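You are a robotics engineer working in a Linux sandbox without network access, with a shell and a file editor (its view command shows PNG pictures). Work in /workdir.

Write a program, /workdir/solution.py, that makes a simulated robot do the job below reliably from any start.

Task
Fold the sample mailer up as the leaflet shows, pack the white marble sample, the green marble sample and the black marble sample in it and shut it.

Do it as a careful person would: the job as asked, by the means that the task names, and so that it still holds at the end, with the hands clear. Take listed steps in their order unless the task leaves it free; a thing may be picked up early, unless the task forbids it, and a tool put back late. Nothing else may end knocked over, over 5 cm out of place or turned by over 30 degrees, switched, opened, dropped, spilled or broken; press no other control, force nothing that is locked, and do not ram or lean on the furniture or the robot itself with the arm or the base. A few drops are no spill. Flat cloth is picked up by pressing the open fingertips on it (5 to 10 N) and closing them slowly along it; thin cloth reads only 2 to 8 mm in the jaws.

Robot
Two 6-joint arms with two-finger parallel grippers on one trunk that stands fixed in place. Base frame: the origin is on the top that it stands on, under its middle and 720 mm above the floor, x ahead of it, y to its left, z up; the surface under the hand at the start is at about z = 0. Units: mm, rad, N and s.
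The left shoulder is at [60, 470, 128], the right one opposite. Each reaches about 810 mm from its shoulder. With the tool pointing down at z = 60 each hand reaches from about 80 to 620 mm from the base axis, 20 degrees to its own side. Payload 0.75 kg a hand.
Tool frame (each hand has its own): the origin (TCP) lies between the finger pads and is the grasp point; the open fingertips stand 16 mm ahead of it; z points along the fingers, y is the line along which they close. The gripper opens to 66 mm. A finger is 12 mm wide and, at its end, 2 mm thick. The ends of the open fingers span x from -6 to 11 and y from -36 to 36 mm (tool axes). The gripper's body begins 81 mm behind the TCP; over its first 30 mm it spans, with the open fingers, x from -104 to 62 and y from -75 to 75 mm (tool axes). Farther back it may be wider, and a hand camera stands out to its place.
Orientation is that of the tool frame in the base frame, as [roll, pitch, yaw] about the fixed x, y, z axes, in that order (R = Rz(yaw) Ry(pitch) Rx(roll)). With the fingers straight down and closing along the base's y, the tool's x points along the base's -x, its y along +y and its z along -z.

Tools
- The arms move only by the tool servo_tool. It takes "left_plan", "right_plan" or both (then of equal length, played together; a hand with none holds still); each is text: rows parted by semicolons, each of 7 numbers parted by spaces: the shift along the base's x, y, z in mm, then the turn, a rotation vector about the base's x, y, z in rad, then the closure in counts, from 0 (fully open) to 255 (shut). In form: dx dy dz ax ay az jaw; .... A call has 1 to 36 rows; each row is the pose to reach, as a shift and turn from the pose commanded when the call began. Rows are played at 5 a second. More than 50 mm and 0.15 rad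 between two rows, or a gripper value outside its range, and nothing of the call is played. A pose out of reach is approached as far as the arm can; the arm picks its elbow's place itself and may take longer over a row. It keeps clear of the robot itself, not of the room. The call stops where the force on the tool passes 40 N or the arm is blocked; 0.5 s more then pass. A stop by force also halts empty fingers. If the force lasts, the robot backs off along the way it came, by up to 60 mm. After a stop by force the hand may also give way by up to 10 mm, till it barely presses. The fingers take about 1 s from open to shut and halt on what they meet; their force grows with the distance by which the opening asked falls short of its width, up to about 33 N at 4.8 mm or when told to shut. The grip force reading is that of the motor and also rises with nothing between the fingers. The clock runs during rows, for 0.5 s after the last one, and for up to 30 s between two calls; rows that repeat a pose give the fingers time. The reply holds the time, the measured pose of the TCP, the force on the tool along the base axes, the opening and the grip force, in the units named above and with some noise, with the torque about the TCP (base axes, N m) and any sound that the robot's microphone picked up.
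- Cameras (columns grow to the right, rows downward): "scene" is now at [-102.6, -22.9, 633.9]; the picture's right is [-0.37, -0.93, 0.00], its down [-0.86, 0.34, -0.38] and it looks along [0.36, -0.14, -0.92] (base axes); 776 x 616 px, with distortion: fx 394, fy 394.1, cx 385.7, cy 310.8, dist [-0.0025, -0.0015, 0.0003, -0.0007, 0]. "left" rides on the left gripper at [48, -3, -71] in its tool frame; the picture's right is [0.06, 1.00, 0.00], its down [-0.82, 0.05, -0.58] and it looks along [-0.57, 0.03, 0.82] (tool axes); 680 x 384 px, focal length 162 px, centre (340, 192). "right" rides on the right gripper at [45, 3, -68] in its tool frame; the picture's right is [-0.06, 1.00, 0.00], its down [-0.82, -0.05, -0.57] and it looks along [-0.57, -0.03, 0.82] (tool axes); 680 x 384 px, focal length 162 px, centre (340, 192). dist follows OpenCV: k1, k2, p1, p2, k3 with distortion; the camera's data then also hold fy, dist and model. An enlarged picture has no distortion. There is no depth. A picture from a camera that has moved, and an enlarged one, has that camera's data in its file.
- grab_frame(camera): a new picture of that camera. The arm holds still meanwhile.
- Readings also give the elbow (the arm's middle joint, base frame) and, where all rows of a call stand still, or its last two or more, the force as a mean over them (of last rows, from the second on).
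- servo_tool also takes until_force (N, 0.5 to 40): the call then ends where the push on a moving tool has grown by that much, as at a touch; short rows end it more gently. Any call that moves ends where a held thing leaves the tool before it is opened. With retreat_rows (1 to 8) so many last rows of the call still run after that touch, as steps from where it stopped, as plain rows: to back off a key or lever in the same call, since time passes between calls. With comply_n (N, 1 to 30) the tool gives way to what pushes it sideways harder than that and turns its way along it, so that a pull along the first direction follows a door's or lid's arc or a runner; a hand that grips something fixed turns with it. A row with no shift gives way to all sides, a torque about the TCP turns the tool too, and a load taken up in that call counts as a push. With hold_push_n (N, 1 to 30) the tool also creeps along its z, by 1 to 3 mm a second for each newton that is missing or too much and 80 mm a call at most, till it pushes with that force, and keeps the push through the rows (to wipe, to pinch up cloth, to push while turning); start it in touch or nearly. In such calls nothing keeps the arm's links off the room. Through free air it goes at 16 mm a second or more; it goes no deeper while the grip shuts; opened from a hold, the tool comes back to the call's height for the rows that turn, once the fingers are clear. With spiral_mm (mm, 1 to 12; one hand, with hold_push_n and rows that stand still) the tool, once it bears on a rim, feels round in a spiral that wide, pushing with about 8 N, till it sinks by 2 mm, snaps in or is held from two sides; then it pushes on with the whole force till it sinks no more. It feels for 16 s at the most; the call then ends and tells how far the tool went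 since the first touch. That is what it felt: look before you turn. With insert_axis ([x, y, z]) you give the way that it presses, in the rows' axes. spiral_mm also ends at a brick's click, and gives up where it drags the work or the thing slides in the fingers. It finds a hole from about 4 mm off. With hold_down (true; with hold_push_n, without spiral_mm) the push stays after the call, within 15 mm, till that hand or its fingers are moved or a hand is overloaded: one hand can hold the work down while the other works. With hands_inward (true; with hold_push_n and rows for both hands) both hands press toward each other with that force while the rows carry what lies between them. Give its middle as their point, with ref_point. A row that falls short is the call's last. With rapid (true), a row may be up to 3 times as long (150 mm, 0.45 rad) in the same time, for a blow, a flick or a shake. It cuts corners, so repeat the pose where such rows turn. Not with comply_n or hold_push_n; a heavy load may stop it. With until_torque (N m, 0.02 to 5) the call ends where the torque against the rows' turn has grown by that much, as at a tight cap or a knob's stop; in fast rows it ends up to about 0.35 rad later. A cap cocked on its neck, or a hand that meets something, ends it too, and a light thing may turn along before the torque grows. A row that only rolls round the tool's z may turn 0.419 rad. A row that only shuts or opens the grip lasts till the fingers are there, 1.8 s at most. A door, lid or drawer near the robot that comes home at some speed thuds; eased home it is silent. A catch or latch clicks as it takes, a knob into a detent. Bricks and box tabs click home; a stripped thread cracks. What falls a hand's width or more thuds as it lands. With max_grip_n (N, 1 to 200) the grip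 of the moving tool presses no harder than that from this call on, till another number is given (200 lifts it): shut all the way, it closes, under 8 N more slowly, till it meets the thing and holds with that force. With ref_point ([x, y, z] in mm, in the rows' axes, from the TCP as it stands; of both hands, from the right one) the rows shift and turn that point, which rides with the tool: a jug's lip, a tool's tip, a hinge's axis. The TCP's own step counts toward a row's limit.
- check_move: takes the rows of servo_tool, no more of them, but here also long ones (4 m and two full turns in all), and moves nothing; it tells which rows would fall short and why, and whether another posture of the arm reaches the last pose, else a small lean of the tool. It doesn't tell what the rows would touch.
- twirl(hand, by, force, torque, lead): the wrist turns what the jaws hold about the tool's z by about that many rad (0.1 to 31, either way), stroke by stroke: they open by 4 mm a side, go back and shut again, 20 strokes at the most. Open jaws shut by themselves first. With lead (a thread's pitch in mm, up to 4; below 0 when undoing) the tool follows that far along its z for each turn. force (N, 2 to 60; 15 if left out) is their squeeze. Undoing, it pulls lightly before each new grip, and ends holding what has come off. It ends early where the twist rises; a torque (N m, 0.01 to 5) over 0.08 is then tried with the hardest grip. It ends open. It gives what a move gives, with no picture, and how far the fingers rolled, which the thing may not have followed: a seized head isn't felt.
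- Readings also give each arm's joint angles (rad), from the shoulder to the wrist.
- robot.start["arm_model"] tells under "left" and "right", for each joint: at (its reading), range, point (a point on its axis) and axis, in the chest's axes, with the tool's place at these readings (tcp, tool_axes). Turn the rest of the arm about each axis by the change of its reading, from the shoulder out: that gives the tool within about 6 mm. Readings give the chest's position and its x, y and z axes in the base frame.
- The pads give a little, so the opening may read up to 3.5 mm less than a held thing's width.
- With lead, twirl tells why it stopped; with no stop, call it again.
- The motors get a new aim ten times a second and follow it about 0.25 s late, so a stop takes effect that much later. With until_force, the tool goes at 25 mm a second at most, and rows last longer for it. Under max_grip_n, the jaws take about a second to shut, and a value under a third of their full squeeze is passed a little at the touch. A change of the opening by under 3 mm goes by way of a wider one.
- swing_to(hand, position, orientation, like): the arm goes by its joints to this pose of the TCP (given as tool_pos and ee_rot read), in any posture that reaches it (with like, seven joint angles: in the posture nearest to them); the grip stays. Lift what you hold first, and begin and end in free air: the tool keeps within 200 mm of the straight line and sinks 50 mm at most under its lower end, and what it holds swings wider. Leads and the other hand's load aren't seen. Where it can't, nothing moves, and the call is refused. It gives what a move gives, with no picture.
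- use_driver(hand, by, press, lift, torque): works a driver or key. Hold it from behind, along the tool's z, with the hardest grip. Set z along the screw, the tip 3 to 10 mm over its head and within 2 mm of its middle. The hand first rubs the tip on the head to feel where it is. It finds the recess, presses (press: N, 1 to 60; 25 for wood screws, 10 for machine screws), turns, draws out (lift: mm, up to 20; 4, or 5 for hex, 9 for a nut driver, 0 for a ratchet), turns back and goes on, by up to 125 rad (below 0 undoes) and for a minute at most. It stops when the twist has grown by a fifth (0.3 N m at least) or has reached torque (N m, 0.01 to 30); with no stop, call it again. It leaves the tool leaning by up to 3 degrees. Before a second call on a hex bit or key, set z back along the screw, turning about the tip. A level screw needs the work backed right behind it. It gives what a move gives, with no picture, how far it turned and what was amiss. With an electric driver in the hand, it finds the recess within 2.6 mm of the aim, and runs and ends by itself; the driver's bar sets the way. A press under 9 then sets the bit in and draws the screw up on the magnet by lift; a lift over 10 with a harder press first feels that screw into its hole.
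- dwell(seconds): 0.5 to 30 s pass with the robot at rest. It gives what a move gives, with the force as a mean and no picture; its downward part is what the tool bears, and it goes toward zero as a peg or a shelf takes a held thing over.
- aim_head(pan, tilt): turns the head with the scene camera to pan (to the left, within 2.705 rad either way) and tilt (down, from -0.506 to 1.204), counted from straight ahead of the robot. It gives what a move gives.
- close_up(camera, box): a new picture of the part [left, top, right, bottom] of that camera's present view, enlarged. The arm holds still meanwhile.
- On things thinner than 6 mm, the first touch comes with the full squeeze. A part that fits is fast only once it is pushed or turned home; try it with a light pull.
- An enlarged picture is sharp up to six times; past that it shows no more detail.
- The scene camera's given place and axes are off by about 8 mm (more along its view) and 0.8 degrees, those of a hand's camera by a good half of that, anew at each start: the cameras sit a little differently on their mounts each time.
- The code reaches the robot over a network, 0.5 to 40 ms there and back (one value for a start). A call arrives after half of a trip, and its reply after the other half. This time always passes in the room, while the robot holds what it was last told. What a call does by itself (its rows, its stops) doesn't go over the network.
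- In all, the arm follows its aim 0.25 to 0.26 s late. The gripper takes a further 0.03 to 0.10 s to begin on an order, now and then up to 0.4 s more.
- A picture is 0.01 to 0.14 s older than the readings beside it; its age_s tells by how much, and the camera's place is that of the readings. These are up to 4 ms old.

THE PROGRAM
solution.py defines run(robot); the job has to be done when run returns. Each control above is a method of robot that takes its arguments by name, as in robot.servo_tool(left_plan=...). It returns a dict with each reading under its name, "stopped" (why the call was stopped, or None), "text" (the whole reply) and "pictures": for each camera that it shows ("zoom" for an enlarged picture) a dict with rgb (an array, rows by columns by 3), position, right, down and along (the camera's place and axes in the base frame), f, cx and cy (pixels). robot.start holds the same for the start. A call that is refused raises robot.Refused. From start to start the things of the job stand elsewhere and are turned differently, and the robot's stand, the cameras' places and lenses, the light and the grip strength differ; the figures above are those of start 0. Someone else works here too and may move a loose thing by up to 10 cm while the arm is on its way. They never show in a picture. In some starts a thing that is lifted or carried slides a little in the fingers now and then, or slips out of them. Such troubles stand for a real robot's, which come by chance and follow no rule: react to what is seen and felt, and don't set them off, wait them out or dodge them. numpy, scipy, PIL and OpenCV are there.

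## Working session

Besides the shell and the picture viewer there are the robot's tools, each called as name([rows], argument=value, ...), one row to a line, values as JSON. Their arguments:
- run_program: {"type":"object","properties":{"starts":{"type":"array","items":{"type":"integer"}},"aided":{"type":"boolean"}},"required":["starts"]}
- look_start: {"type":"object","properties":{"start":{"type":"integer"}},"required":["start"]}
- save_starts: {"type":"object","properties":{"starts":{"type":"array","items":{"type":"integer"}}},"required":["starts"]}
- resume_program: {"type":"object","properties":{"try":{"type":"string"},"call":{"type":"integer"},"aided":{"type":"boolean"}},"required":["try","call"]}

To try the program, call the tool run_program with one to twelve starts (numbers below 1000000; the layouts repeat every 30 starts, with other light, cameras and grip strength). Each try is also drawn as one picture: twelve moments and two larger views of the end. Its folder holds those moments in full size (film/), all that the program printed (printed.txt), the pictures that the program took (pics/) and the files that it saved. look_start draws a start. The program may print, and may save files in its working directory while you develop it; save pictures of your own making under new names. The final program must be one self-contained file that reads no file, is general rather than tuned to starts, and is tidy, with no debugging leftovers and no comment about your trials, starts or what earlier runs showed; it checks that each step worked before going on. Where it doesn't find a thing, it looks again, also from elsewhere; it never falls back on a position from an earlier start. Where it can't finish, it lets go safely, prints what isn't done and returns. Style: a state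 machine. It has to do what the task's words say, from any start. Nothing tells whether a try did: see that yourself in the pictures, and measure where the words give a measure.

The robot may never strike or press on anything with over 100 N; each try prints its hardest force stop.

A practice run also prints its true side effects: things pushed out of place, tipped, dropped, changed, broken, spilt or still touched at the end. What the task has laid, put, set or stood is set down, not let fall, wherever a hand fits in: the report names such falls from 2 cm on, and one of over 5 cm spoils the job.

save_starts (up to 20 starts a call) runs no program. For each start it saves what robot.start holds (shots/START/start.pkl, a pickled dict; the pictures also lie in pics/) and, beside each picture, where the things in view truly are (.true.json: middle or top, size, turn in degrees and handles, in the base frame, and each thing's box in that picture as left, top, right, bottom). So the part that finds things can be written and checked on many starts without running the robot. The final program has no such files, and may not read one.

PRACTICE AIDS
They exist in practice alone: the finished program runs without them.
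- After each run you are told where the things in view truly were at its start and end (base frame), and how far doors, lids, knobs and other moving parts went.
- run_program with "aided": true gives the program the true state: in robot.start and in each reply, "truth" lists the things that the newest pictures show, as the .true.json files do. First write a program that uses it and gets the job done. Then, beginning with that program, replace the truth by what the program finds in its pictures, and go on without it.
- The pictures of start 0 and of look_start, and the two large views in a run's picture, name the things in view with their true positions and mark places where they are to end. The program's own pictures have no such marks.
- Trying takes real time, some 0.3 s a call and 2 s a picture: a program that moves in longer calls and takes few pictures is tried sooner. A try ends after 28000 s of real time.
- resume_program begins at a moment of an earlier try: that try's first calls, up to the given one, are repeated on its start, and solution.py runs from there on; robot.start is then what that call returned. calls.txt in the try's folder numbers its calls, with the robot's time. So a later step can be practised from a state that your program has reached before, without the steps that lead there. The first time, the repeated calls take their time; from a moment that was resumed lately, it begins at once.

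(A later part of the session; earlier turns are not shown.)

run_program(starts=[60,61,62,66,67,68,70,72], aided=true)

```text
start 60: the program ran to its end; ended at 1145 s after 672 calls; force stops 6, the hardest at 44 N; side effects: none; picture: runs/058_start60/film.png
truly, at the start (base frame, mm): sample mailer middle [109.0, -279.0, 2.0], turned -107.0 degrees; marble sample middle [293.0, 80.0, 8.0], turned 5.0 degrees; sample mailer inside top [113.0, -280.0, 3.0], turned -107.0 degrees; marble sample middle [183.0, 76.0, 8.0], turned 133.0 degrees; marble sample middle [283.0, -63.0, 8.0], turned -33.0 degrees; tumbler barrel middle [415.0, 425.0, 50.0], turned -90.0 degrees; thumb nut middle [395.0, 315.0, 8.0], turned 90.0 degrees; barrel lid middle [295.0, 315.0, 13.0], turned -90.0 degrees; bearing block middle [240.0, 585.0, 14.0], turned -93.0 degrees; tumbler frame middle [365.0, 663.0, 48.0], turned -90.0 degrees; leaflet middle [628.0, 640.0, 133.0], turned -90.0 degrees; sample mailer tuck flap middle [348.0, -352.0, 2.0], turned to -0.0 degrees (shut 90.0, open 0.0); sample mailer right lid wing middle [243.0, -423.0, 2.0], turned to 0.0 degrees (shut 90.0, open 0.0); sample mailer lid middle [271.0, -329.0, 2.0], turned to -0.0 degrees (shut 90.0, open 0.0); sample mailer right back ear middle [158.0, -408.0, 2.0], turned to 0.0 degrees (shut 90.0, open 0.0); sample mailer left lid wing middle [301.0, -235.0, 2.0], turned to 0.0 degrees (shut 90.0, open 0.0)
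truly, at the end (base frame, mm): sample mailer middle [219.0, 21.0, 2.0], turned -90.0 degrees; marble sample middle [-4.0, 255.0, 8.0], turned 87.0 degrees; sample mailer inside top [223.0, 21.0, 3.0], turned -90.0 degrees; marble sample middle [57.0, 253.0, 8.0], turned 86.0 degrees; marble sample middle [117.0, 255.0, 8.0], turned 87.0 degrees; barrel lid middle [295.0, 315.0, 13.0], turned -90.0 degrees; tumbler barrel middle [415.0, 425.0, 50.0], turned -90.0 degrees; bearing block middle [240.0, 585.0, 14.0], turned -93.0 degrees; thumb nut middle [395.0, 315.0, 8.0], turned 90.0 degrees; sample mailer left inner wall middle [219.0, 203.0, 2.0], turned to 0.1 degrees (shut 90.0, open 0.0); sample mailer left lid wing middle [290.0, 120.0, 114.0], turned to 0.2 degrees (shut 90.0, open 0.0); sample mailer left wall top middle [219.0, 171.0, 2.0], turned to 0.2 degrees (shut 90.0, open 0.0); bearing block middle [240.0, 645.0, 14.0], turned -80.0 degrees; sample mailer left outer wall middle [219.0, 139.0, 2.0], turned to 0.1 degrees (shut 90.0, open 0.0); sample mailer left back ear middle [255.0, 113.0, 32.0], turned to 75.2 degrees (shut 90.0, open 0.0); sample mailer left front ear middle [186.0, 111.0, 29.0], turned to 79.2 degrees (shut 90.0, open 0.0)
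truly, parts that move: sample mailer tuck flap turns from 90 (shut) to 0 (open) degrees: -0 at the start, -8.1 to 28.4 on the way, 0.1 at the end; sample mailer right lid wing turns from 90 (shut) to 0 (open) degrees: 0 at the start, 0 to 0.4 on the way, 0.3 at the end; sample mailer lid turns from 90 (shut) to 0 (open) degrees: -0 at the start, -3.4 to 9.2 on the way, 1.2 at the end; sample mailer right back ear turns from 90 (shut) to 0 (open) degrees: 0 at the start, -17.8 to 128.6 on the way, 80.4 at the end; sample mailer left lid wing turns from 90 (shut) to 0 (open) degrees: 0 at the start, 0 to 0.3 on the way, 0.2 at the end; sample mailer back wall turns from 90 (shut) to 0 (open) degrees: -0 at the start, -0 to 144.3 on the way, 82.1 at the end; sample mailer right outer wall turns from 90 (shut) to 0 (open) degrees: -0 at the start, -0.1 to 90.6 on the way, 51.2 at the end; sample mailer left inner wall turns from 90 (shut) to 0 (open) degrees: 0 at the start, -0.1 to 0.3 on the way, 0.1 at the end
Not done: rolling and locking the side walls; packing the samples; bending the tuck flap; shutting the lid (a hand was stopped: the left hand fell short).

start 61: the program ran to its end; ended at 656 s after 406 calls; force stops 0; side effects: none; picture: runs/058_start61/film.png
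truly, at the start (base frame, mm): sample mailer middle [74.0, -260.0, 2.0], turned -85.0 degrees; marble sample middle [231.0, 52.0, 8.0], turned 55.0 degrees; sample mailer inside top [78.0, -260.0, 3.0], turned -85.0 degrees; marble sample middle [269.0, -78.0, 8.0], turned -172.0 degrees; marble sample middle [369.0, 60.0, 8.0], turned -118.0 degrees; tumbler barrel middle [415.0, 425.0, 50.0], turned -90.0 degrees; sample mailer right lid wing middle [252.0, -344.0, 2.0], turned to 0.0 degrees (shut 90.0, open 0.0); thumb nut middle [395.0, 315.0, 8.0], turned 90.0 degrees; sample mailer right back ear middle [167.0, -363.0, 2.0], turned to 0.0 degrees (shut 90.0, open 0.0); barrel lid middle [295.0, 315.0, 13.0], turned -90.0 degrees; bearing block middle [240.0, 585.0, 14.0], turned -93.0 degrees; sample mailer tuck flap middle [323.0, -239.0, 2.0], turned to -0.0 degrees (shut 90.0, open 0.0); sample mailer lid middle [243.0, -246.0, 2.0], turned to -0.0 degrees (shut 90.0, open 0.0); tumbler frame middle [365.0, 663.0, 48.0], turned -90.0 degrees; leaflet middle [629.0, 640.0, 133.0], turned -90.0 degrees; bearing block middle [240.0, 645.0, 14.0], turned -80.0 degrees
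truly, at the end (base frame, mm): sample mailer middle [196.0, 0.0, 2.0], turned -52.0 degrees; marble sample middle [56.0, 269.0, 8.0], turned 90.0 degrees; sample mailer inside top [199.0, 2.0, 3.0], turned -52.0 degrees; marble sample middle [117.0, 268.0, 8.0], turned -90.0 degrees; marble sample middle [-2.0, 264.0, 8.0], turned -90.0 degrees; barrel lid middle [295.0, 315.0, 13.0], turned -90.0 degrees; tumbler barrel middle [415.0, 425.0, 50.0], turned -90.0 degrees; bearing block middle [240.0, 585.0, 14.0], turned -93.0 degrees; thumb nut middle [395.0, 315.0, 8.0], turned 90.0 degrees; sample mailer left lid wing middle [270.0, 182.0, 2.0], turned to 0.3 degrees (shut 90.0, open 0.0); bearing block middle [240.0, 645.0, 14.0], turned -80.0 degrees; sample mailer left back ear middle [195.0, 138.0, 2.0], turned to 0.3 degrees (shut 90.0, open 0.0); bearing block middle [240.0, 705.0, 14.0], turned -98.0 degrees; sample mailer tuck flap middle [393.0, 153.0, 2.0], turned to 0.3 degrees (shut 90.0, open 0.0); tumbler frame middle [365.0, 663.0, 48.0], turned -90.0 degrees; sample mailer right inner wall middle [308.0, -144.0, 2.0], turned to -0.0 degrees (shut 90.0, open 0.0)
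truly, parts that move: sample mailer right lid wing turns from 90 (shut) to 0 (open) degrees: 0 at the start, 0 to 0.3 on the way, 0.3 at the end; sample mailer right back ear turns from 90 (shut) to 0 (open) degrees: 0 at the start, 0 to 0.4 on the way, 0.4 at the end; sample mailer tuck flap turns from 90 (shut) to 0 (open) degrees: -0 at the start, -0 to 0.3 on the way, 0.3 at the end; sample mailer lid turns from 90 (shut) to 0 (open) degrees: -0 at the start, -0.1 to 0.1 on the way, -0 at the end; sample mailer back wall turns from 90 (shut) to 0 (open) degrees: -0 at the start, -0.1 to 0.1 on the way, 0 at the end; sample mailer right outer wall turns from 90 (shut) to 0 (open) degrees: -0 at the start, -0 to 0.5 on the way, 0.3 at the end; sample mailer left lid wing turns from 90 (shut) to 0 (open) degrees: 0 at the start, -0.1 to 0.3 on the way, 0.3 at the end; sample mailer left back ear turns from 90 (shut) to 0 (open) degrees: 0 at the start, -0.1 to 0.4 on the way, 0.3 at the end
Not done: raising the front wall; raising the back wall; turning the mailer square; folding the ears in; rolling and locking the side walls; packing the samples; bending the tuck flap; shutting the lid (it did not take).

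start 62: the program ran to its end; ended at 196 s after 129 calls; force stops 0; side effects: none; picture: runs/058_start62/film.png
truly, at the start (base frame, mm): sample mailer middle [72.0, -255.0, 2.0], turned -96.0 degrees; marble sample middle [472.0, 5.0, 8.0], turned -123.0 degrees; sample mailer inside top [76.0, -256.0, 3.0], turned -96.0 degrees; marble sample middle [234.0, 56.0, 8.0], turned 136.0 degrees; marble sample middle [126.0, 25.0, 8.0], turned -139.0 degrees; tumbler barrel middle [415.0, 425.0, 50.0], turned -90.0 degrees; thumb nut middle [395.0, 315.0, 8.0], turned 90.0 degrees; barrel lid middle [295.0, 315.0, 13.0], turned -90.0 degrees; bearing block middle [240.0, 585.0, 14.0], turned -93.0 degrees; tumbler frame middle [365.0, 663.0, 48.0], turned -90.0 degrees; leaflet middle [628.0, 640.0, 133.0], turned -90.0 degrees; sample mailer right lid wing middle [231.0, -371.0, 2.0], turned to 0.0 degrees (shut 90.0, open 0.0); sample mailer right back ear middle [144.0, -373.0, 2.0], turned to 0.0 degrees (shut 90.0, open 0.0); sample mailer lid middle [241.0, -273.0, 2.0], turned to -0.0 degrees (shut 90.0, open 0.0); sample mailer tuck flap middle [321.0, -282.0, 2.0], turned to -0.0 degrees (shut 90.0, open 0.0); sample mailer back wall middle [158.0, -264.0, 2.0], turned to -0.0 degrees (shut 90.0, open 0.0)
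truly, at the end (base frame, mm): sample mailer middle [72.0, -255.0, 2.0], turned -96.0 degrees; marble sample middle [472.0, 5.0, 8.0], turned -123.0 degrees; sample mailer inside top [76.0, -256.0, 3.0], turned -96.0 degrees; marble sample middle [59.0, 277.0, 8.0], turned 86.0 degrees; marble sample middle [126.0, 25.0, 8.0], turned -139.0 degrees; barrel lid middle [295.0, 315.0, 13.0], turned -90.0 degrees; tumbler barrel middle [415.0, 425.0, 50.0], turned -90.0 degrees; sample mailer right lid wing middle [231.0, -371.0, 2.0], turned to 0.0 degrees (shut 90.0, open 0.0); bearing block middle [240.0, 585.0, 14.0], turned -93.0 degrees; thumb nut middle [395.0, 315.0, 8.0], turned 90.0 degrees; sample mailer tuck flap middle [321.0, -282.0, 2.0], turned to -0.0 degrees (shut 90.0, open 0.0); sample mailer right back ear middle [144.0, -373.0, 2.0], turned to 0.0 degrees (shut 90.0, open 0.0); sample mailer lid middle [241.0, -273.0, 2.0], turned to -0.0 degrees (shut 90.0, open 0.0); sample mailer back wall middle [158.0, -264.0, 2.0], turned to -0.0 degrees (shut 90.0, open 0.0); bearing block middle [240.0, 645.0, 14.0], turned -80.0 degrees; leaflet middle [519.0, -279.0, 133.0], turned -100.0 degrees
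truly, parts that move: sample mailer right lid wing turns from 90 (shut) to 0 (open) degrees: 0 at the start, 0 to 0 on the way, 0 at the end; sample mailer right back ear turns from 90 (shut) to 0 (open) degrees: 0 at the start, 0 to 0 on the way, 0 at the end; sample mailer lid turns from 90 (shut) to 0 (open) degrees: -0 at the start, -0 to -0 on the way, -0 at the end; sample mailer tuck flap turns from 90 (shut) to 0 (open) degrees: -0 at the start, -0 to -0 on the way, -0 at the end; sample mailer back wall turns from 90 (shut) to 0 (open) degrees: -0 at the start, -0 to -0 on the way, -0 at the end; sample mailer right outer wall turns from 90 (shut) to 0 (open) degrees: -0 at the start, -0 to -0 on the way, -0 at the end; sample mailer left inner wall turns from 90 (shut) to 0 (open) degrees: 0 at the start, 0 to 0 on the way, 0 at the end; sample mailer left back ear turns from 90 (shut) to 0 (open) degrees: 0 at the start, 0 to 0 on the way, 0 at the end
Not done: making room for the mailer; sliding the blank between the arms; calibrating the arms; raising the front wall; raising the back wall; turning the mailer square; folding the ears in; rolling and locking the side walls; packing the samples; bending the tuck flap; shutting the lid (the black sample is not where it was seen).

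start 66: the program ran to its end; ended at 1590 s after 967 calls; force stops 2, the hardest at 40 N; side effects: none; picture: runs/058_start66/film.png
truly, at the start (base frame, mm): sample mailer middle [107.0, -240.0, 2.0], turned -114.0 degrees; marble sample middle [180.0, 37.0, 8.0], turned 163.0 degrees; sample mailer inside top [111.0, -242.0, 3.0], turned -114.0 degrees; marble sample middle [243.0, 137.0, 8.0], turned -84.0 degrees; marble sample middle [280.0, -41.0, 8.0], turned 114.0 degrees; tumbler barrel middle [415.0, 425.0, 50.0], turned -90.0 degrees; thumb nut middle [395.0, 315.0, 8.0], turned 90.0 degrees; barrel lid middle [295.0, 315.0, 13.0], turned -90.0 degrees; bearing block middle [240.0, 585.0, 14.0], turned -93.0 degrees; tumbler frame middle [365.0, 663.0, 48.0], turned -90.0 degrees; bearing block middle [240.0, 645.0, 14.0], turned -80.0 degrees; leaflet middle [629.0, 640.0, 133.0], turned -90.0 degrees; sample mailer right lid wing middle [222.0, -400.0, 2.0], turned to 0.0 degrees (shut 90.0, open 0.0); sample mailer tuck flap middle [335.0, -343.0, 2.0], turned to -0.0 degrees (shut 90.0, open 0.0); sample mailer lid middle [262.0, -310.0, 2.0], turned to -0.0 degrees (shut 90.0, open 0.0); bearing block middle [240.0, 705.0, 14.0], turned -98.0 degrees
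truly, at the end (base frame, mm): sample mailer middle [231.0, -10.0, 2.0], turned -90.0 degrees; marble sample middle [67.0, 263.0, 8.0], turned 97.0 degrees; sample mailer inside top [235.0, -10.0, 3.0], turned -90.0 degrees; marble sample middle [8.0, 260.0, 8.0], turned -82.0 degrees; marble sample middle [129.0, 257.0, 8.0], turned 97.0 degrees; barrel lid middle [295.0, 315.0, 13.0], turned -90.0 degrees; tumbler barrel middle [415.0, 425.0, 50.0], turned -90.0 degrees; thumb nut middle [395.0, 315.0, 8.0], turned 90.0 degrees; bearing block middle [240.0, 585.0, 14.0], turned -93.0 degrees; sample mailer left inner wall middle [232.0, 161.0, 27.0], turned to -1.5 degrees (shut 90.0, open 0.0); bearing block middle [240.0, 645.0, 14.0], turned -80.0 degrees; sample mailer left lid wing middle [300.0, 87.0, 115.0], turned to 0.2 degrees (shut 90.0, open 0.0); sample mailer left wall top middle [232.0, 138.0, 4.0], turned to 46.3 degrees (shut 90.0, open 0.0); sample mailer right lid wing middle [299.0, -109.0, 115.0], turned to 0.1 degrees (shut 90.0, open 0.0); sample mailer left front ear middle [176.0, 100.0, 29.0], turned to 2.1 degrees (shut 90.0, open 0.0); sample mailer left outer wall middle [232.0, 107.0, 2.0], turned to 0.0 degrees (shut 90.0, open 0.0)
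truly, parts that move: sample mailer right lid wing turns from 90 (shut) to 0 (open) degrees: 0 at the start, 0 to 0.3 on the way, 0.1 at the end; sample mailer tuck flap turns from 90 (shut) to 0 (open) degrees: -0 at the start, -9 to 39.5 on the way, 2 at the end; sample mailer lid turns from 90 (shut) to 0 (open) degrees: -0 at the start, -0.2 to 8.5 on the way, 0.4 at the end; sample mailer right back ear turns from 90 (shut) to 0 (open) degrees: 0 at the start, -17.4 to 130.1 on the way, 89.4 at the end; sample mailer back wall turns from 90 (shut) to 0 (open) degrees: -0 at the start, -0.1 to 144.1 on the way, 83.9 at the end; sample mailer left lid wing turns from 90 (shut) to 0 (open) degrees: 0 at the start, 0 to 0.4 on the way, 0.2 at the end; sample mailer left inner wall turns from 90 (shut) to 0 (open) degrees: 0 at the start, -1.6 to 5.1 on the way, -1.5 at the end; sample mailer left wall top turns from 90 (shut) to 0 (open) degrees: 0 at the start, -0.3 to 46.3 on the way, 46.3 at the end
Not done: rolling and locking the side walls; packing the samples; bending the tuck flap; shutting the lid (it did not take).

start 67: the program ran to its end; ended at 1103 s after 639 calls; force stops 0; side effects: none; picture: runs/058_start67/film.png
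truly, at the start (base frame, mm): sample mailer middle [137.0, -279.0, 2.0], turned -87.0 degrees; marble sample middle [316.0, -68.0, 8.0], turned 75.0 degrees; sample mailer inside top [141.0, -279.0, 3.0], turned -87.0 degrees; marble sample middle [328.0, 143.0, 8.0], turned 67.0 degrees; marble sample middle [212.0, -38.0, 8.0], turned 68.0 degrees; tumbler barrel middle [415.0, 425.0, 50.0], turned -90.0 degrees; sample mailer right lid wing middle [312.0, -370.0, 2.0], turned to 0.0 degrees (shut 90.0, open 0.0); sample mailer right back ear middle [226.0, -385.0, 2.0], turned to 0.0 degrees (shut 90.0, open 0.0); thumb nut middle [395.0, 315.0, 8.0], turned 90.0 degrees; sample mailer right inner wall middle [145.0, -461.0, 2.0], turned to 0.0 degrees (shut 90.0, open 0.0); sample mailer right wall top middle [144.0, -429.0, 2.0], turned to 0.0 degrees (shut 90.0, open 0.0); sample mailer right outer wall middle [143.0, -397.0, 2.0], turned to -0.0 degrees (shut 90.0, open 0.0); barrel lid middle [295.0, 315.0, 13.0], turned -90.0 degrees; bearing block middle [240.0, 585.0, 14.0], turned -93.0 degrees; sample mailer lid middle [307.0, -272.0, 2.0], turned to -0.0 degrees (shut 90.0, open 0.0); tumbler frame middle [365.0, 663.0, 48.0], turned -90.0 degrees
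truly, at the end (base frame, mm): sample mailer middle [205.0, -1.0, 2.0], turned -88.0 degrees; sample mailer inside top [209.0, 0.0, 3.0], turned -88.0 degrees; barrel lid middle [295.0, 315.0, 13.0], turned -90.0 degrees; tumbler barrel middle [415.0, 425.0, 50.0], turned -90.0 degrees; bearing block middle [240.0, 585.0, 14.0], turned -93.0 degrees; thumb nut middle [395.0, 315.0, 8.0], turned 90.0 degrees; bearing block middle [240.0, 645.0, 14.0], turned -80.0 degrees; sample mailer left wall top middle [202.0, 85.0, 60.0], turned to 80.6 degrees (shut 90.0, open 0.0); sample mailer left outer wall middle [202.0, 88.0, 31.0], turned to 89.6 degrees (shut 90.0, open 0.0); bearing block middle [240.0, 705.0, 14.0], turned -98.0 degrees; sample mailer left inner wall middle [202.0, 81.0, 32.0], turned to 98.6 degrees (shut 90.0, open 0.0); sample mailer left front ear middle [169.0, 83.0, 30.0], turned to 89.5 degrees (shut 90.0, open 0.0); sample mailer left lid wing middle [206.0, 74.0, 36.0], turned to 95.6 degrees (shut 90.0, open 0.0); tumbler frame middle [365.0, 663.0, 48.0], turned -90.0 degrees; sample mailer right wall top middle [208.0, -86.0, 60.0], turned to 82.7 degrees (shut 90.0, open 0.0); leaflet middle [556.0, -192.0, 133.0], turned -90.0 degrees
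truly, parts that move: sample mailer right lid wing turns from 90 (shut) to 0 (open) degrees: 0 at the start, -0.5 to 157.5 on the way, 93.7 at the end; sample mailer right back ear turns from 90 (shut) to 0 (open) degrees: 0 at the start, -22.6 to 130.4 on the way, 89.5 at the end; sample mailer right inner wall turns from 90 (shut) to 0 (open) degrees: 0 at the start, 0 to 109.7 on the way, 96.5 at the end; sample mailer right wall top turns from 90 (shut) to 0 (open) degrees: 0 at the start, -0.2 to 98.1 on the way, 82.7 at the end; sample mailer right outer wall turns from 90 (shut) to 0 (open) degrees: -0 at the start, -0.1 to 90.4 on the way, 89.5 at the end; sample mailer lid turns from 90 (shut) to 0 (open) degrees: -0 at the start, -0.2 to 94.7 on the way, 94.7 at the end; sample mailer back wall turns from 90 (shut) to 0 (open) degrees: -0 at the start, -0.1 to 146.2 on the way, 87.7 at the end; sample mailer left inner wall turns from 90 (shut) to 0 (open) degrees: 0 at the start, -0.1 to 110.4 on the way, 98.6 at the end
The mailer is folded, packed and shut.

start 68: the program ran to its end; ended at 628 s after 384 calls; force stops 1, the hardest at 40 N; side effects: none; picture: runs/058_start68/film.png
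truly, at the start (base frame, mm): sample mailer middle [200.0, -262.0, 2.0], turned -85.0 degrees; marble sample middle [264.0, -31.0, 8.0], turned 39.0 degrees; sample mailer inside top [204.0, -261.0, 3.0], turned -85.0 degrees; marble sample middle [401.0, -93.0, 8.0], turned -7.0 degrees; marble sample middle [259.0, 165.0, 8.0], turned -79.0 degrees; sample mailer left inner wall middle [185.0, -80.0, 2.0], turned to 0.0 degrees (shut 90.0, open 0.0); sample mailer left back ear middle [274.0, -145.0, 2.0], turned to 0.0 degrees (shut 90.0, open 0.0); sample mailer left wall top middle [187.0, -112.0, 2.0], turned to 0.0 degrees (shut 90.0, open 0.0); sample mailer left lid wing middle [361.0, -150.0, 2.0], turned to 0.0 degrees (shut 90.0, open 0.0); sample mailer left outer wall middle [190.0, -144.0, 2.0], turned to -0.0 degrees (shut 90.0, open 0.0); sample mailer right lid wing middle [378.0, -345.0, 2.0], turned to 0.0 degrees (shut 90.0, open 0.0); sample mailer right back ear middle [293.0, -364.0, 2.0], turned to 0.0 degrees (shut 90.0, open 0.0); sample mailer lid middle [369.0, -248.0, 2.0], turned to -0.0 degrees (shut 90.0, open 0.0); sample mailer back wall middle [285.0, -254.0, 2.0], turned to -0.0 degrees (shut 90.0, open 0.0); sample mailer right outer wall middle [209.0, -379.0, 2.0], turned to -0.0 degrees (shut 90.0, open 0.0); sample mailer right wall top middle [212.0, -411.0, 2.0], turned to 0.0 degrees (shut 90.0, open 0.0)
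truly, at the end (base frame, mm): sample mailer middle [197.0, 2.0, 2.0], turned -55.0 degrees; marble sample middle [45.0, 253.0, 8.0], turned -93.0 degrees; sample mailer inside top [200.0, 4.0, 3.0], turned -55.0 degrees; marble sample middle [116.0, 255.0, 8.0], turned 87.0 degrees; marble sample middle [-4.0, 259.0, 8.0], turned -93.0 degrees; barrel lid middle [295.0, 315.0, 13.0], turned -90.0 degrees; tumbler barrel middle [415.0, 425.0, 50.0], turned -90.0 degrees; bearing block middle [240.0, 585.0, 14.0], turned -93.0 degrees; thumb nut middle [395.0, 315.0, 8.0], turned 90.0 degrees; sample mailer left lid wing middle [280.0, 180.0, 2.0], turned to 0.3 degrees (shut 90.0, open 0.0); bearing block middle [240.0, 645.0, 14.0], turned -80.0 degrees; sample mailer left back ear middle [203.0, 140.0, 2.0], turned to 0.5 degrees (shut 90.0, open 0.0); sample mailer left inner wall middle [92.0, 150.0, 2.0], turned to -0.0 degrees (shut 90.0, open 0.0); sample mailer right inner wall middle [301.0, -147.0, 2.0], turned to -0.0 degrees (shut 90.0, open 0.0); bearing block middle [240.0, 705.0, 14.0], turned -98.0 degrees; tumbler frame middle [365.0, 663.0, 48.0], turned -90.0 degrees
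truly, parts that move: sample mailer left inner wall turns from 90 (shut) to 0 (open) degrees: 0 at the start, 0 to 0.2 on the way, -0 at the end; sample mailer left back ear turns from 90 (shut) to 0 (open) degrees: 0 at the start, 0 to 0.5 on the way, 0.5 at the end; sample mailer left wall top turns from 90 (shut) to 0 (open) degrees: 0 at the start, -0.2 to 0 on the way, -0.2 at the end; sample mailer left lid wing turns from 90 (shut) to 0 (open) degrees: 0 at the start, -0.1 to 0.3 on the way, 0.3 at the end; sample mailer left outer wall turns from 90 (shut) to 0 (open) degrees: -0 at the start, -0 to 0.4 on the way, 0.3 at the end; sample mailer right lid wing turns from 90 (shut) to 0 (open) degrees: 0 at the start, 0 to 0.3 on the way, 0.2 at the end; sample mailer right back ear turns from 90 (shut) to 0 (open) degrees: 0 at the start, -0.1 to 0.5 on the way, 0.5 at the end; sample mailer lid turns from 90 (shut) to 0 (open) degrees: -0 at the start, -0.2 to -0 on the way, -0.1 at the end
Not done: raising the front wall; raising the back wall; turning the mailer square; folding the ears in; rolling and locking the side walls; packing the samples; bending the tuck flap; shutting the lid (a hand was stopped: stopped in row 10 (left hand): the force on the tool passed its limit at 40 N (the readings are from after the stop); the commanded pose is now the measured one).

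start 70: the program ran to its end; ended at 1149 s after 677 calls; force stops 1, the hardest at 40 N; side effects: none; picture: runs/058_start70/film.png
truly, at the start (base frame, mm): sample mailer middle [133.0, -282.0, 2.0], turned -85.0 degrees; marble sample middle [186.0, -36.0, 8.0], turned -23.0 degrees; sample mailer inside top [137.0, -281.0, 3.0], turned -85.0 degrees; marble sample middle [299.0, 44.0, 8.0], turned 48.0 degrees; marble sample middle [145.0, 108.0, 8.0], turned -71.0 degrees; sample mailer left lid wing middle [294.0, -170.0, 2.0], turned to 0.0 degrees (shut 90.0, open 0.0); sample mailer left back ear middle [208.0, -165.0, 2.0], turned to 0.0 degrees (shut 90.0, open 0.0); sample mailer left inner wall middle [118.0, -101.0, 2.0], turned to 0.0 degrees (shut 90.0, open 0.0); sample mailer right lid wing middle [310.0, -366.0, 2.0], turned to 0.0 degrees (shut 90.0, open 0.0); sample mailer left wall top middle [120.0, -132.0, 2.0], turned to 0.0 degrees (shut 90.0, open 0.0); sample mailer left outer wall middle [123.0, -165.0, 2.0], turned to -0.0 degrees (shut 90.0, open 0.0); sample mailer right back ear middle [226.0, -384.0, 2.0], turned to 0.0 degrees (shut 90.0, open 0.0); sample mailer lid middle [302.0, -268.0, 2.0], turned to -0.0 degrees (shut 90.0, open 0.0); sample mailer tuck flap middle [381.0, -261.0, 2.0], turned to -0.0 degrees (shut 90.0, open 0.0); leaflet middle [561.0, -265.0, 133.0], turned -79.0 degrees; sample mailer back wall middle [218.0, -275.0, 2.0], turned to -0.0 degrees (shut 90.0, open 0.0)
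truly, at the end (base frame, mm): sample mailer middle [206.0, -2.0, 2.0], turned -91.0 degrees; sample mailer inside top [210.0, -2.0, 3.0], turned -91.0 degrees; barrel lid middle [295.0, 315.0, 13.0], turned -90.0 degrees; tumbler barrel middle [415.0, 425.0, 50.0], turned -90.0 degrees; thumb nut middle [395.0, 315.0, 8.0], turned 90.0 degrees; bearing block middle [240.0, 585.0, 14.0], turned -93.0 degrees; bearing block middle [240.0, 645.0, 14.0], turned -80.0 degrees; sample mailer left wall top middle [207.0, 83.0, 60.0], turned to 81.3 degrees (shut 90.0, open 0.0); leaflet middle [562.0, -264.0, 133.0], turned -79.0 degrees; sample mailer left outer wall middle [207.0, 86.0, 31.0], turned to 89.6 degrees (shut 90.0, open 0.0); sample mailer left inner wall middle [207.0, 79.0, 32.0], turned to 97.9 degrees (shut 90.0, open 0.0); bearing block middle [240.0, 705.0, 14.0], turned -98.0 degrees; sample mailer left lid wing middle [209.0, 73.0, 36.0], turned to 94.6 degrees (shut 90.0, open 0.0); tumbler frame middle [365.0, 663.0, 48.0], turned -90.0 degrees; sample mailer right wall top middle [204.0, -87.0, 60.0], turned to 81.7 degrees (shut 90.0, open 0.0); sample mailer right outer wall middle [204.0, -91.0, 31.0], turned to 89.6 degrees (shut 90.0, open 0.0)
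truly, parts that move: sample mailer left lid wing turns from 90 (shut) to 0 (open) degrees: 0 at the start, -0.1 to 158.9 on the way, 94.6 at the end; sample mailer left back ear turns from 90 (shut) to 0 (open) degrees: 0 at the start, -21.8 to 132.2 on the way, 89.5 at the end; sample mailer left inner wall turns from 90 (shut) to 0 (open) degrees: 0 at the start, 0 to 110.1 on the way, 97.9 at the end; sample mailer right lid wing turns from 90 (shut) to 0 (open) degrees: 0 at the start, -0.6 to 155.9 on the way, 92.5 at the end; sample mailer left wall top turns from 90 (shut) to 0 (open) degrees: 0 at the start, -0.3 to 92.1 on the way, 81.3 at the end; sample mailer left outer wall turns from 90 (shut) to 0 (open) degrees: -0 at the start, -0 to 90 on the way, 89.6 at the end; sample mailer right back ear turns from 90 (shut) to 0 (open) degrees: 0 at the start, -21.8 to 127.3 on the way, 89.5 at the end; sample mailer lid turns from 90 (shut) to 0 (open) degrees: -0 at the start, -0.1 to 92.6 on the way, 92.6 at the end
The mailer is folded, packed and shut.

start 72: the program ran to its end; ended at 573 s after 353 calls; force stops 0; side effects: none; picture: runs/058_start72/film.png
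truly, at the start (base frame, mm): sample mailer middle [76.0, -232.0, 2.0], turned -107.0 degrees; marble sample middle [140.0, 18.0, 8.0], turned -151.0 degrees; sample mailer inside top [79.0, -234.0, 3.0], turned -107.0 degrees; marble sample middle [283.0, 76.0, 8.0], turned 125.0 degrees; marble sample middle [452.0, 37.0, 8.0], turned 167.0 degrees; leaflet middle [520.0, -271.0, 133.0], turned -86.0 degrees; sample mailer left inner wall middle [129.0, -59.0, 2.0], turned to 0.0 degrees (shut 90.0, open 0.0); sample mailer left back ear middle [188.0, -152.0, 2.0], turned to 0.0 degrees (shut 90.0, open 0.0); sample mailer left lid wing middle [267.0, -188.0, 2.0], turned to 0.0 degrees (shut 90.0, open 0.0); sample mailer tuck flap middle [314.0, -306.0, 2.0], turned to -0.0 degrees (shut 90.0, open 0.0); sample mailer left wall top middle [119.0, -89.0, 2.0], turned to 0.0 degrees (shut 90.0, open 0.0); sample mailer left outer wall middle [110.0, -120.0, 2.0], turned to -0.0 degrees (shut 90.0, open 0.0); sample mailer right lid wing middle [210.0, -376.0, 2.0], turned to 0.0 degrees (shut 90.0, open 0.0); sample mailer lid middle [238.0, -282.0, 2.0], turned to -0.0 degrees (shut 90.0, open 0.0); sample mailer left front ear middle [27.0, -103.0, 2.0], turned to -0.0 degrees (shut 90.0, open 0.0); sample mailer back wall middle [157.0, -258.0, 2.0], turned to -0.0 degrees (shut 90.0, open 0.0)
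truly, at the end (base frame, mm): sample mailer middle [188.0, 23.0, 2.0], turned -52.0 degrees; marble sample middle [114.0, 282.0, 8.0], turned 91.0 degrees; sample mailer inside top [191.0, 26.0, 3.0], turned -52.0 degrees; marble sample middle [-6.0, 286.0, 8.0], turned 91.0 degrees; marble sample middle [51.0, 295.0, 8.0], turned -88.0 degrees; barrel lid middle [295.0, 315.0, 13.0], turned -90.0 degrees; tumbler barrel middle [415.0, 425.0, 50.0], turned -90.0 degrees; bearing block middle [240.0, 585.0, 14.0], turned -93.0 degrees; thumb nut middle [395.0, 315.0, 8.0], turned 90.0 degrees; sample mailer left lid wing middle [263.0, 205.0, 2.0], turned to 0.2 degrees (shut 90.0, open 0.0); bearing block middle [240.0, 645.0, 14.0], turned -80.0 degrees; leaflet middle [520.0, -271.0, 133.0], turned -86.0 degrees; sample mailer left back ear middle [188.0, 161.0, 2.0], turned to 0.2 degrees (shut 90.0, open 0.0); bearing block middle [240.0, 705.0, 14.0], turned -98.0 degrees; sample mailer left inner wall middle [77.0, 167.0, 2.0], turned to 0.0 degrees (shut 90.0, open 0.0); sample mailer tuck flap middle [386.0, 176.0, 2.0], turned to 0.0 degrees (shut 90.0, open 0.0)
truly, parts that move: sample mailer left inner wall turns from 90 (shut) to 0 (open) degrees: 0 at the start, 0 to 0 on the way, 0 at the end; sample mailer left back ear turns from 90 (shut) to 0 (open) degrees: 0 at the start, -0.1 to 0.2 on the way, 0.2 at the end; sample mailer left lid wing turns from 90 (shut) to 0 (open) degrees: 0 at the start, 0 to 0.2 on the way, 0.2 at the end; sample mailer tuck flap turns from 90 (shut) to 0 (open) degrees: -0 at the start, -0 to 0.2 on the way, 0 at the end; sample mailer left wall top turns from 90 (shut) to 0 (open) degrees: 0 at the start, 0 to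 0 on the way, 0 at the end; sample mailer left outer wall turns from 90 (shut) to 0 (open) degrees: -0 at the start, -0 to 0.2 on the way, 0 at the end; sample mailer right lid wing turns from 90 (shut) to 0 (open) degrees: 0 at the start, -0.1 to 0.3 on the way, 0.3 at the end; sample mailer lid turns from 90 (shut) to 0 (open) degrees: -0 at the start, -0.1 to -0 on the way, -0 at the end
Not done: raising the front wall; raising the back wall; turning the mailer square; folding the ears in; rolling and locking the side walls; packing the samples; bending the tuck flap; shutting the lid (it did not take).
```

```bash
cd /workdir; ls; wc -l src/*; cat mk; cat dev/L; cat dev/T; cat dev/r1.py
```

```text
__pycache__
dev
mk
pics
runs
shots
solution.py
src
start0
view
  415 src/a_base.py
  114 src/b_shape.py
  137 src/c_cameras.py
  214 src/d_seeing.py
  114 src/e_room.py
  152 src/f_moves.py
  638 src/g_job.py
 1784 total
#!/bin/bash
# usage: ./mk [dev files appended]
cd /workdir; cat src/[a-g]_*.py > solution.py; for f in "$@"; do cat dev/$f >> solution.py; done; python3 -m py_compile solution.py
#!/bin/bash
# usage: L run_start [from] [to] [width]
d=$(ls -d /workdir/runs/$1* | tail -1); echo $d; awk -v a=${2:-0} -v b=${3:-9999} '{n=substr($1,2)+0; if(n>=a&&n<=b)print}' $d/log.txt | grep -v "FAILED.*a hand was stopped" | sed 's/  */ /g; s/\.0\([ ,)]\)/\1/g; s/(the readings are.*//; s/the force on the tool passed its limit/force/; s/np.float64//g; s/ \(black\|white\|green\) 0\.[56][0-9] ([^)]*)//g' | cut -c1-${4:-170}
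#!/bin/bash
# usage: T run from to
d=$(ls -d /workdir/runs/$1* | head -1); awk -v a=$2 -v b=$3 '{n=substr($1,2)+0; if(n>=a&&n<=b)print}' $d/trace.txt | sed 's/  */ /g; s/\[ /[/g; s/ \]/]/g; s/\. / /g; s/\.\]/]/g' | cut -c1-${4:-200}
WATCH = {'roll_side': (('left', 'right'), 'fw bw row rwt riw low lwt liw'), 'wait': 1}
```

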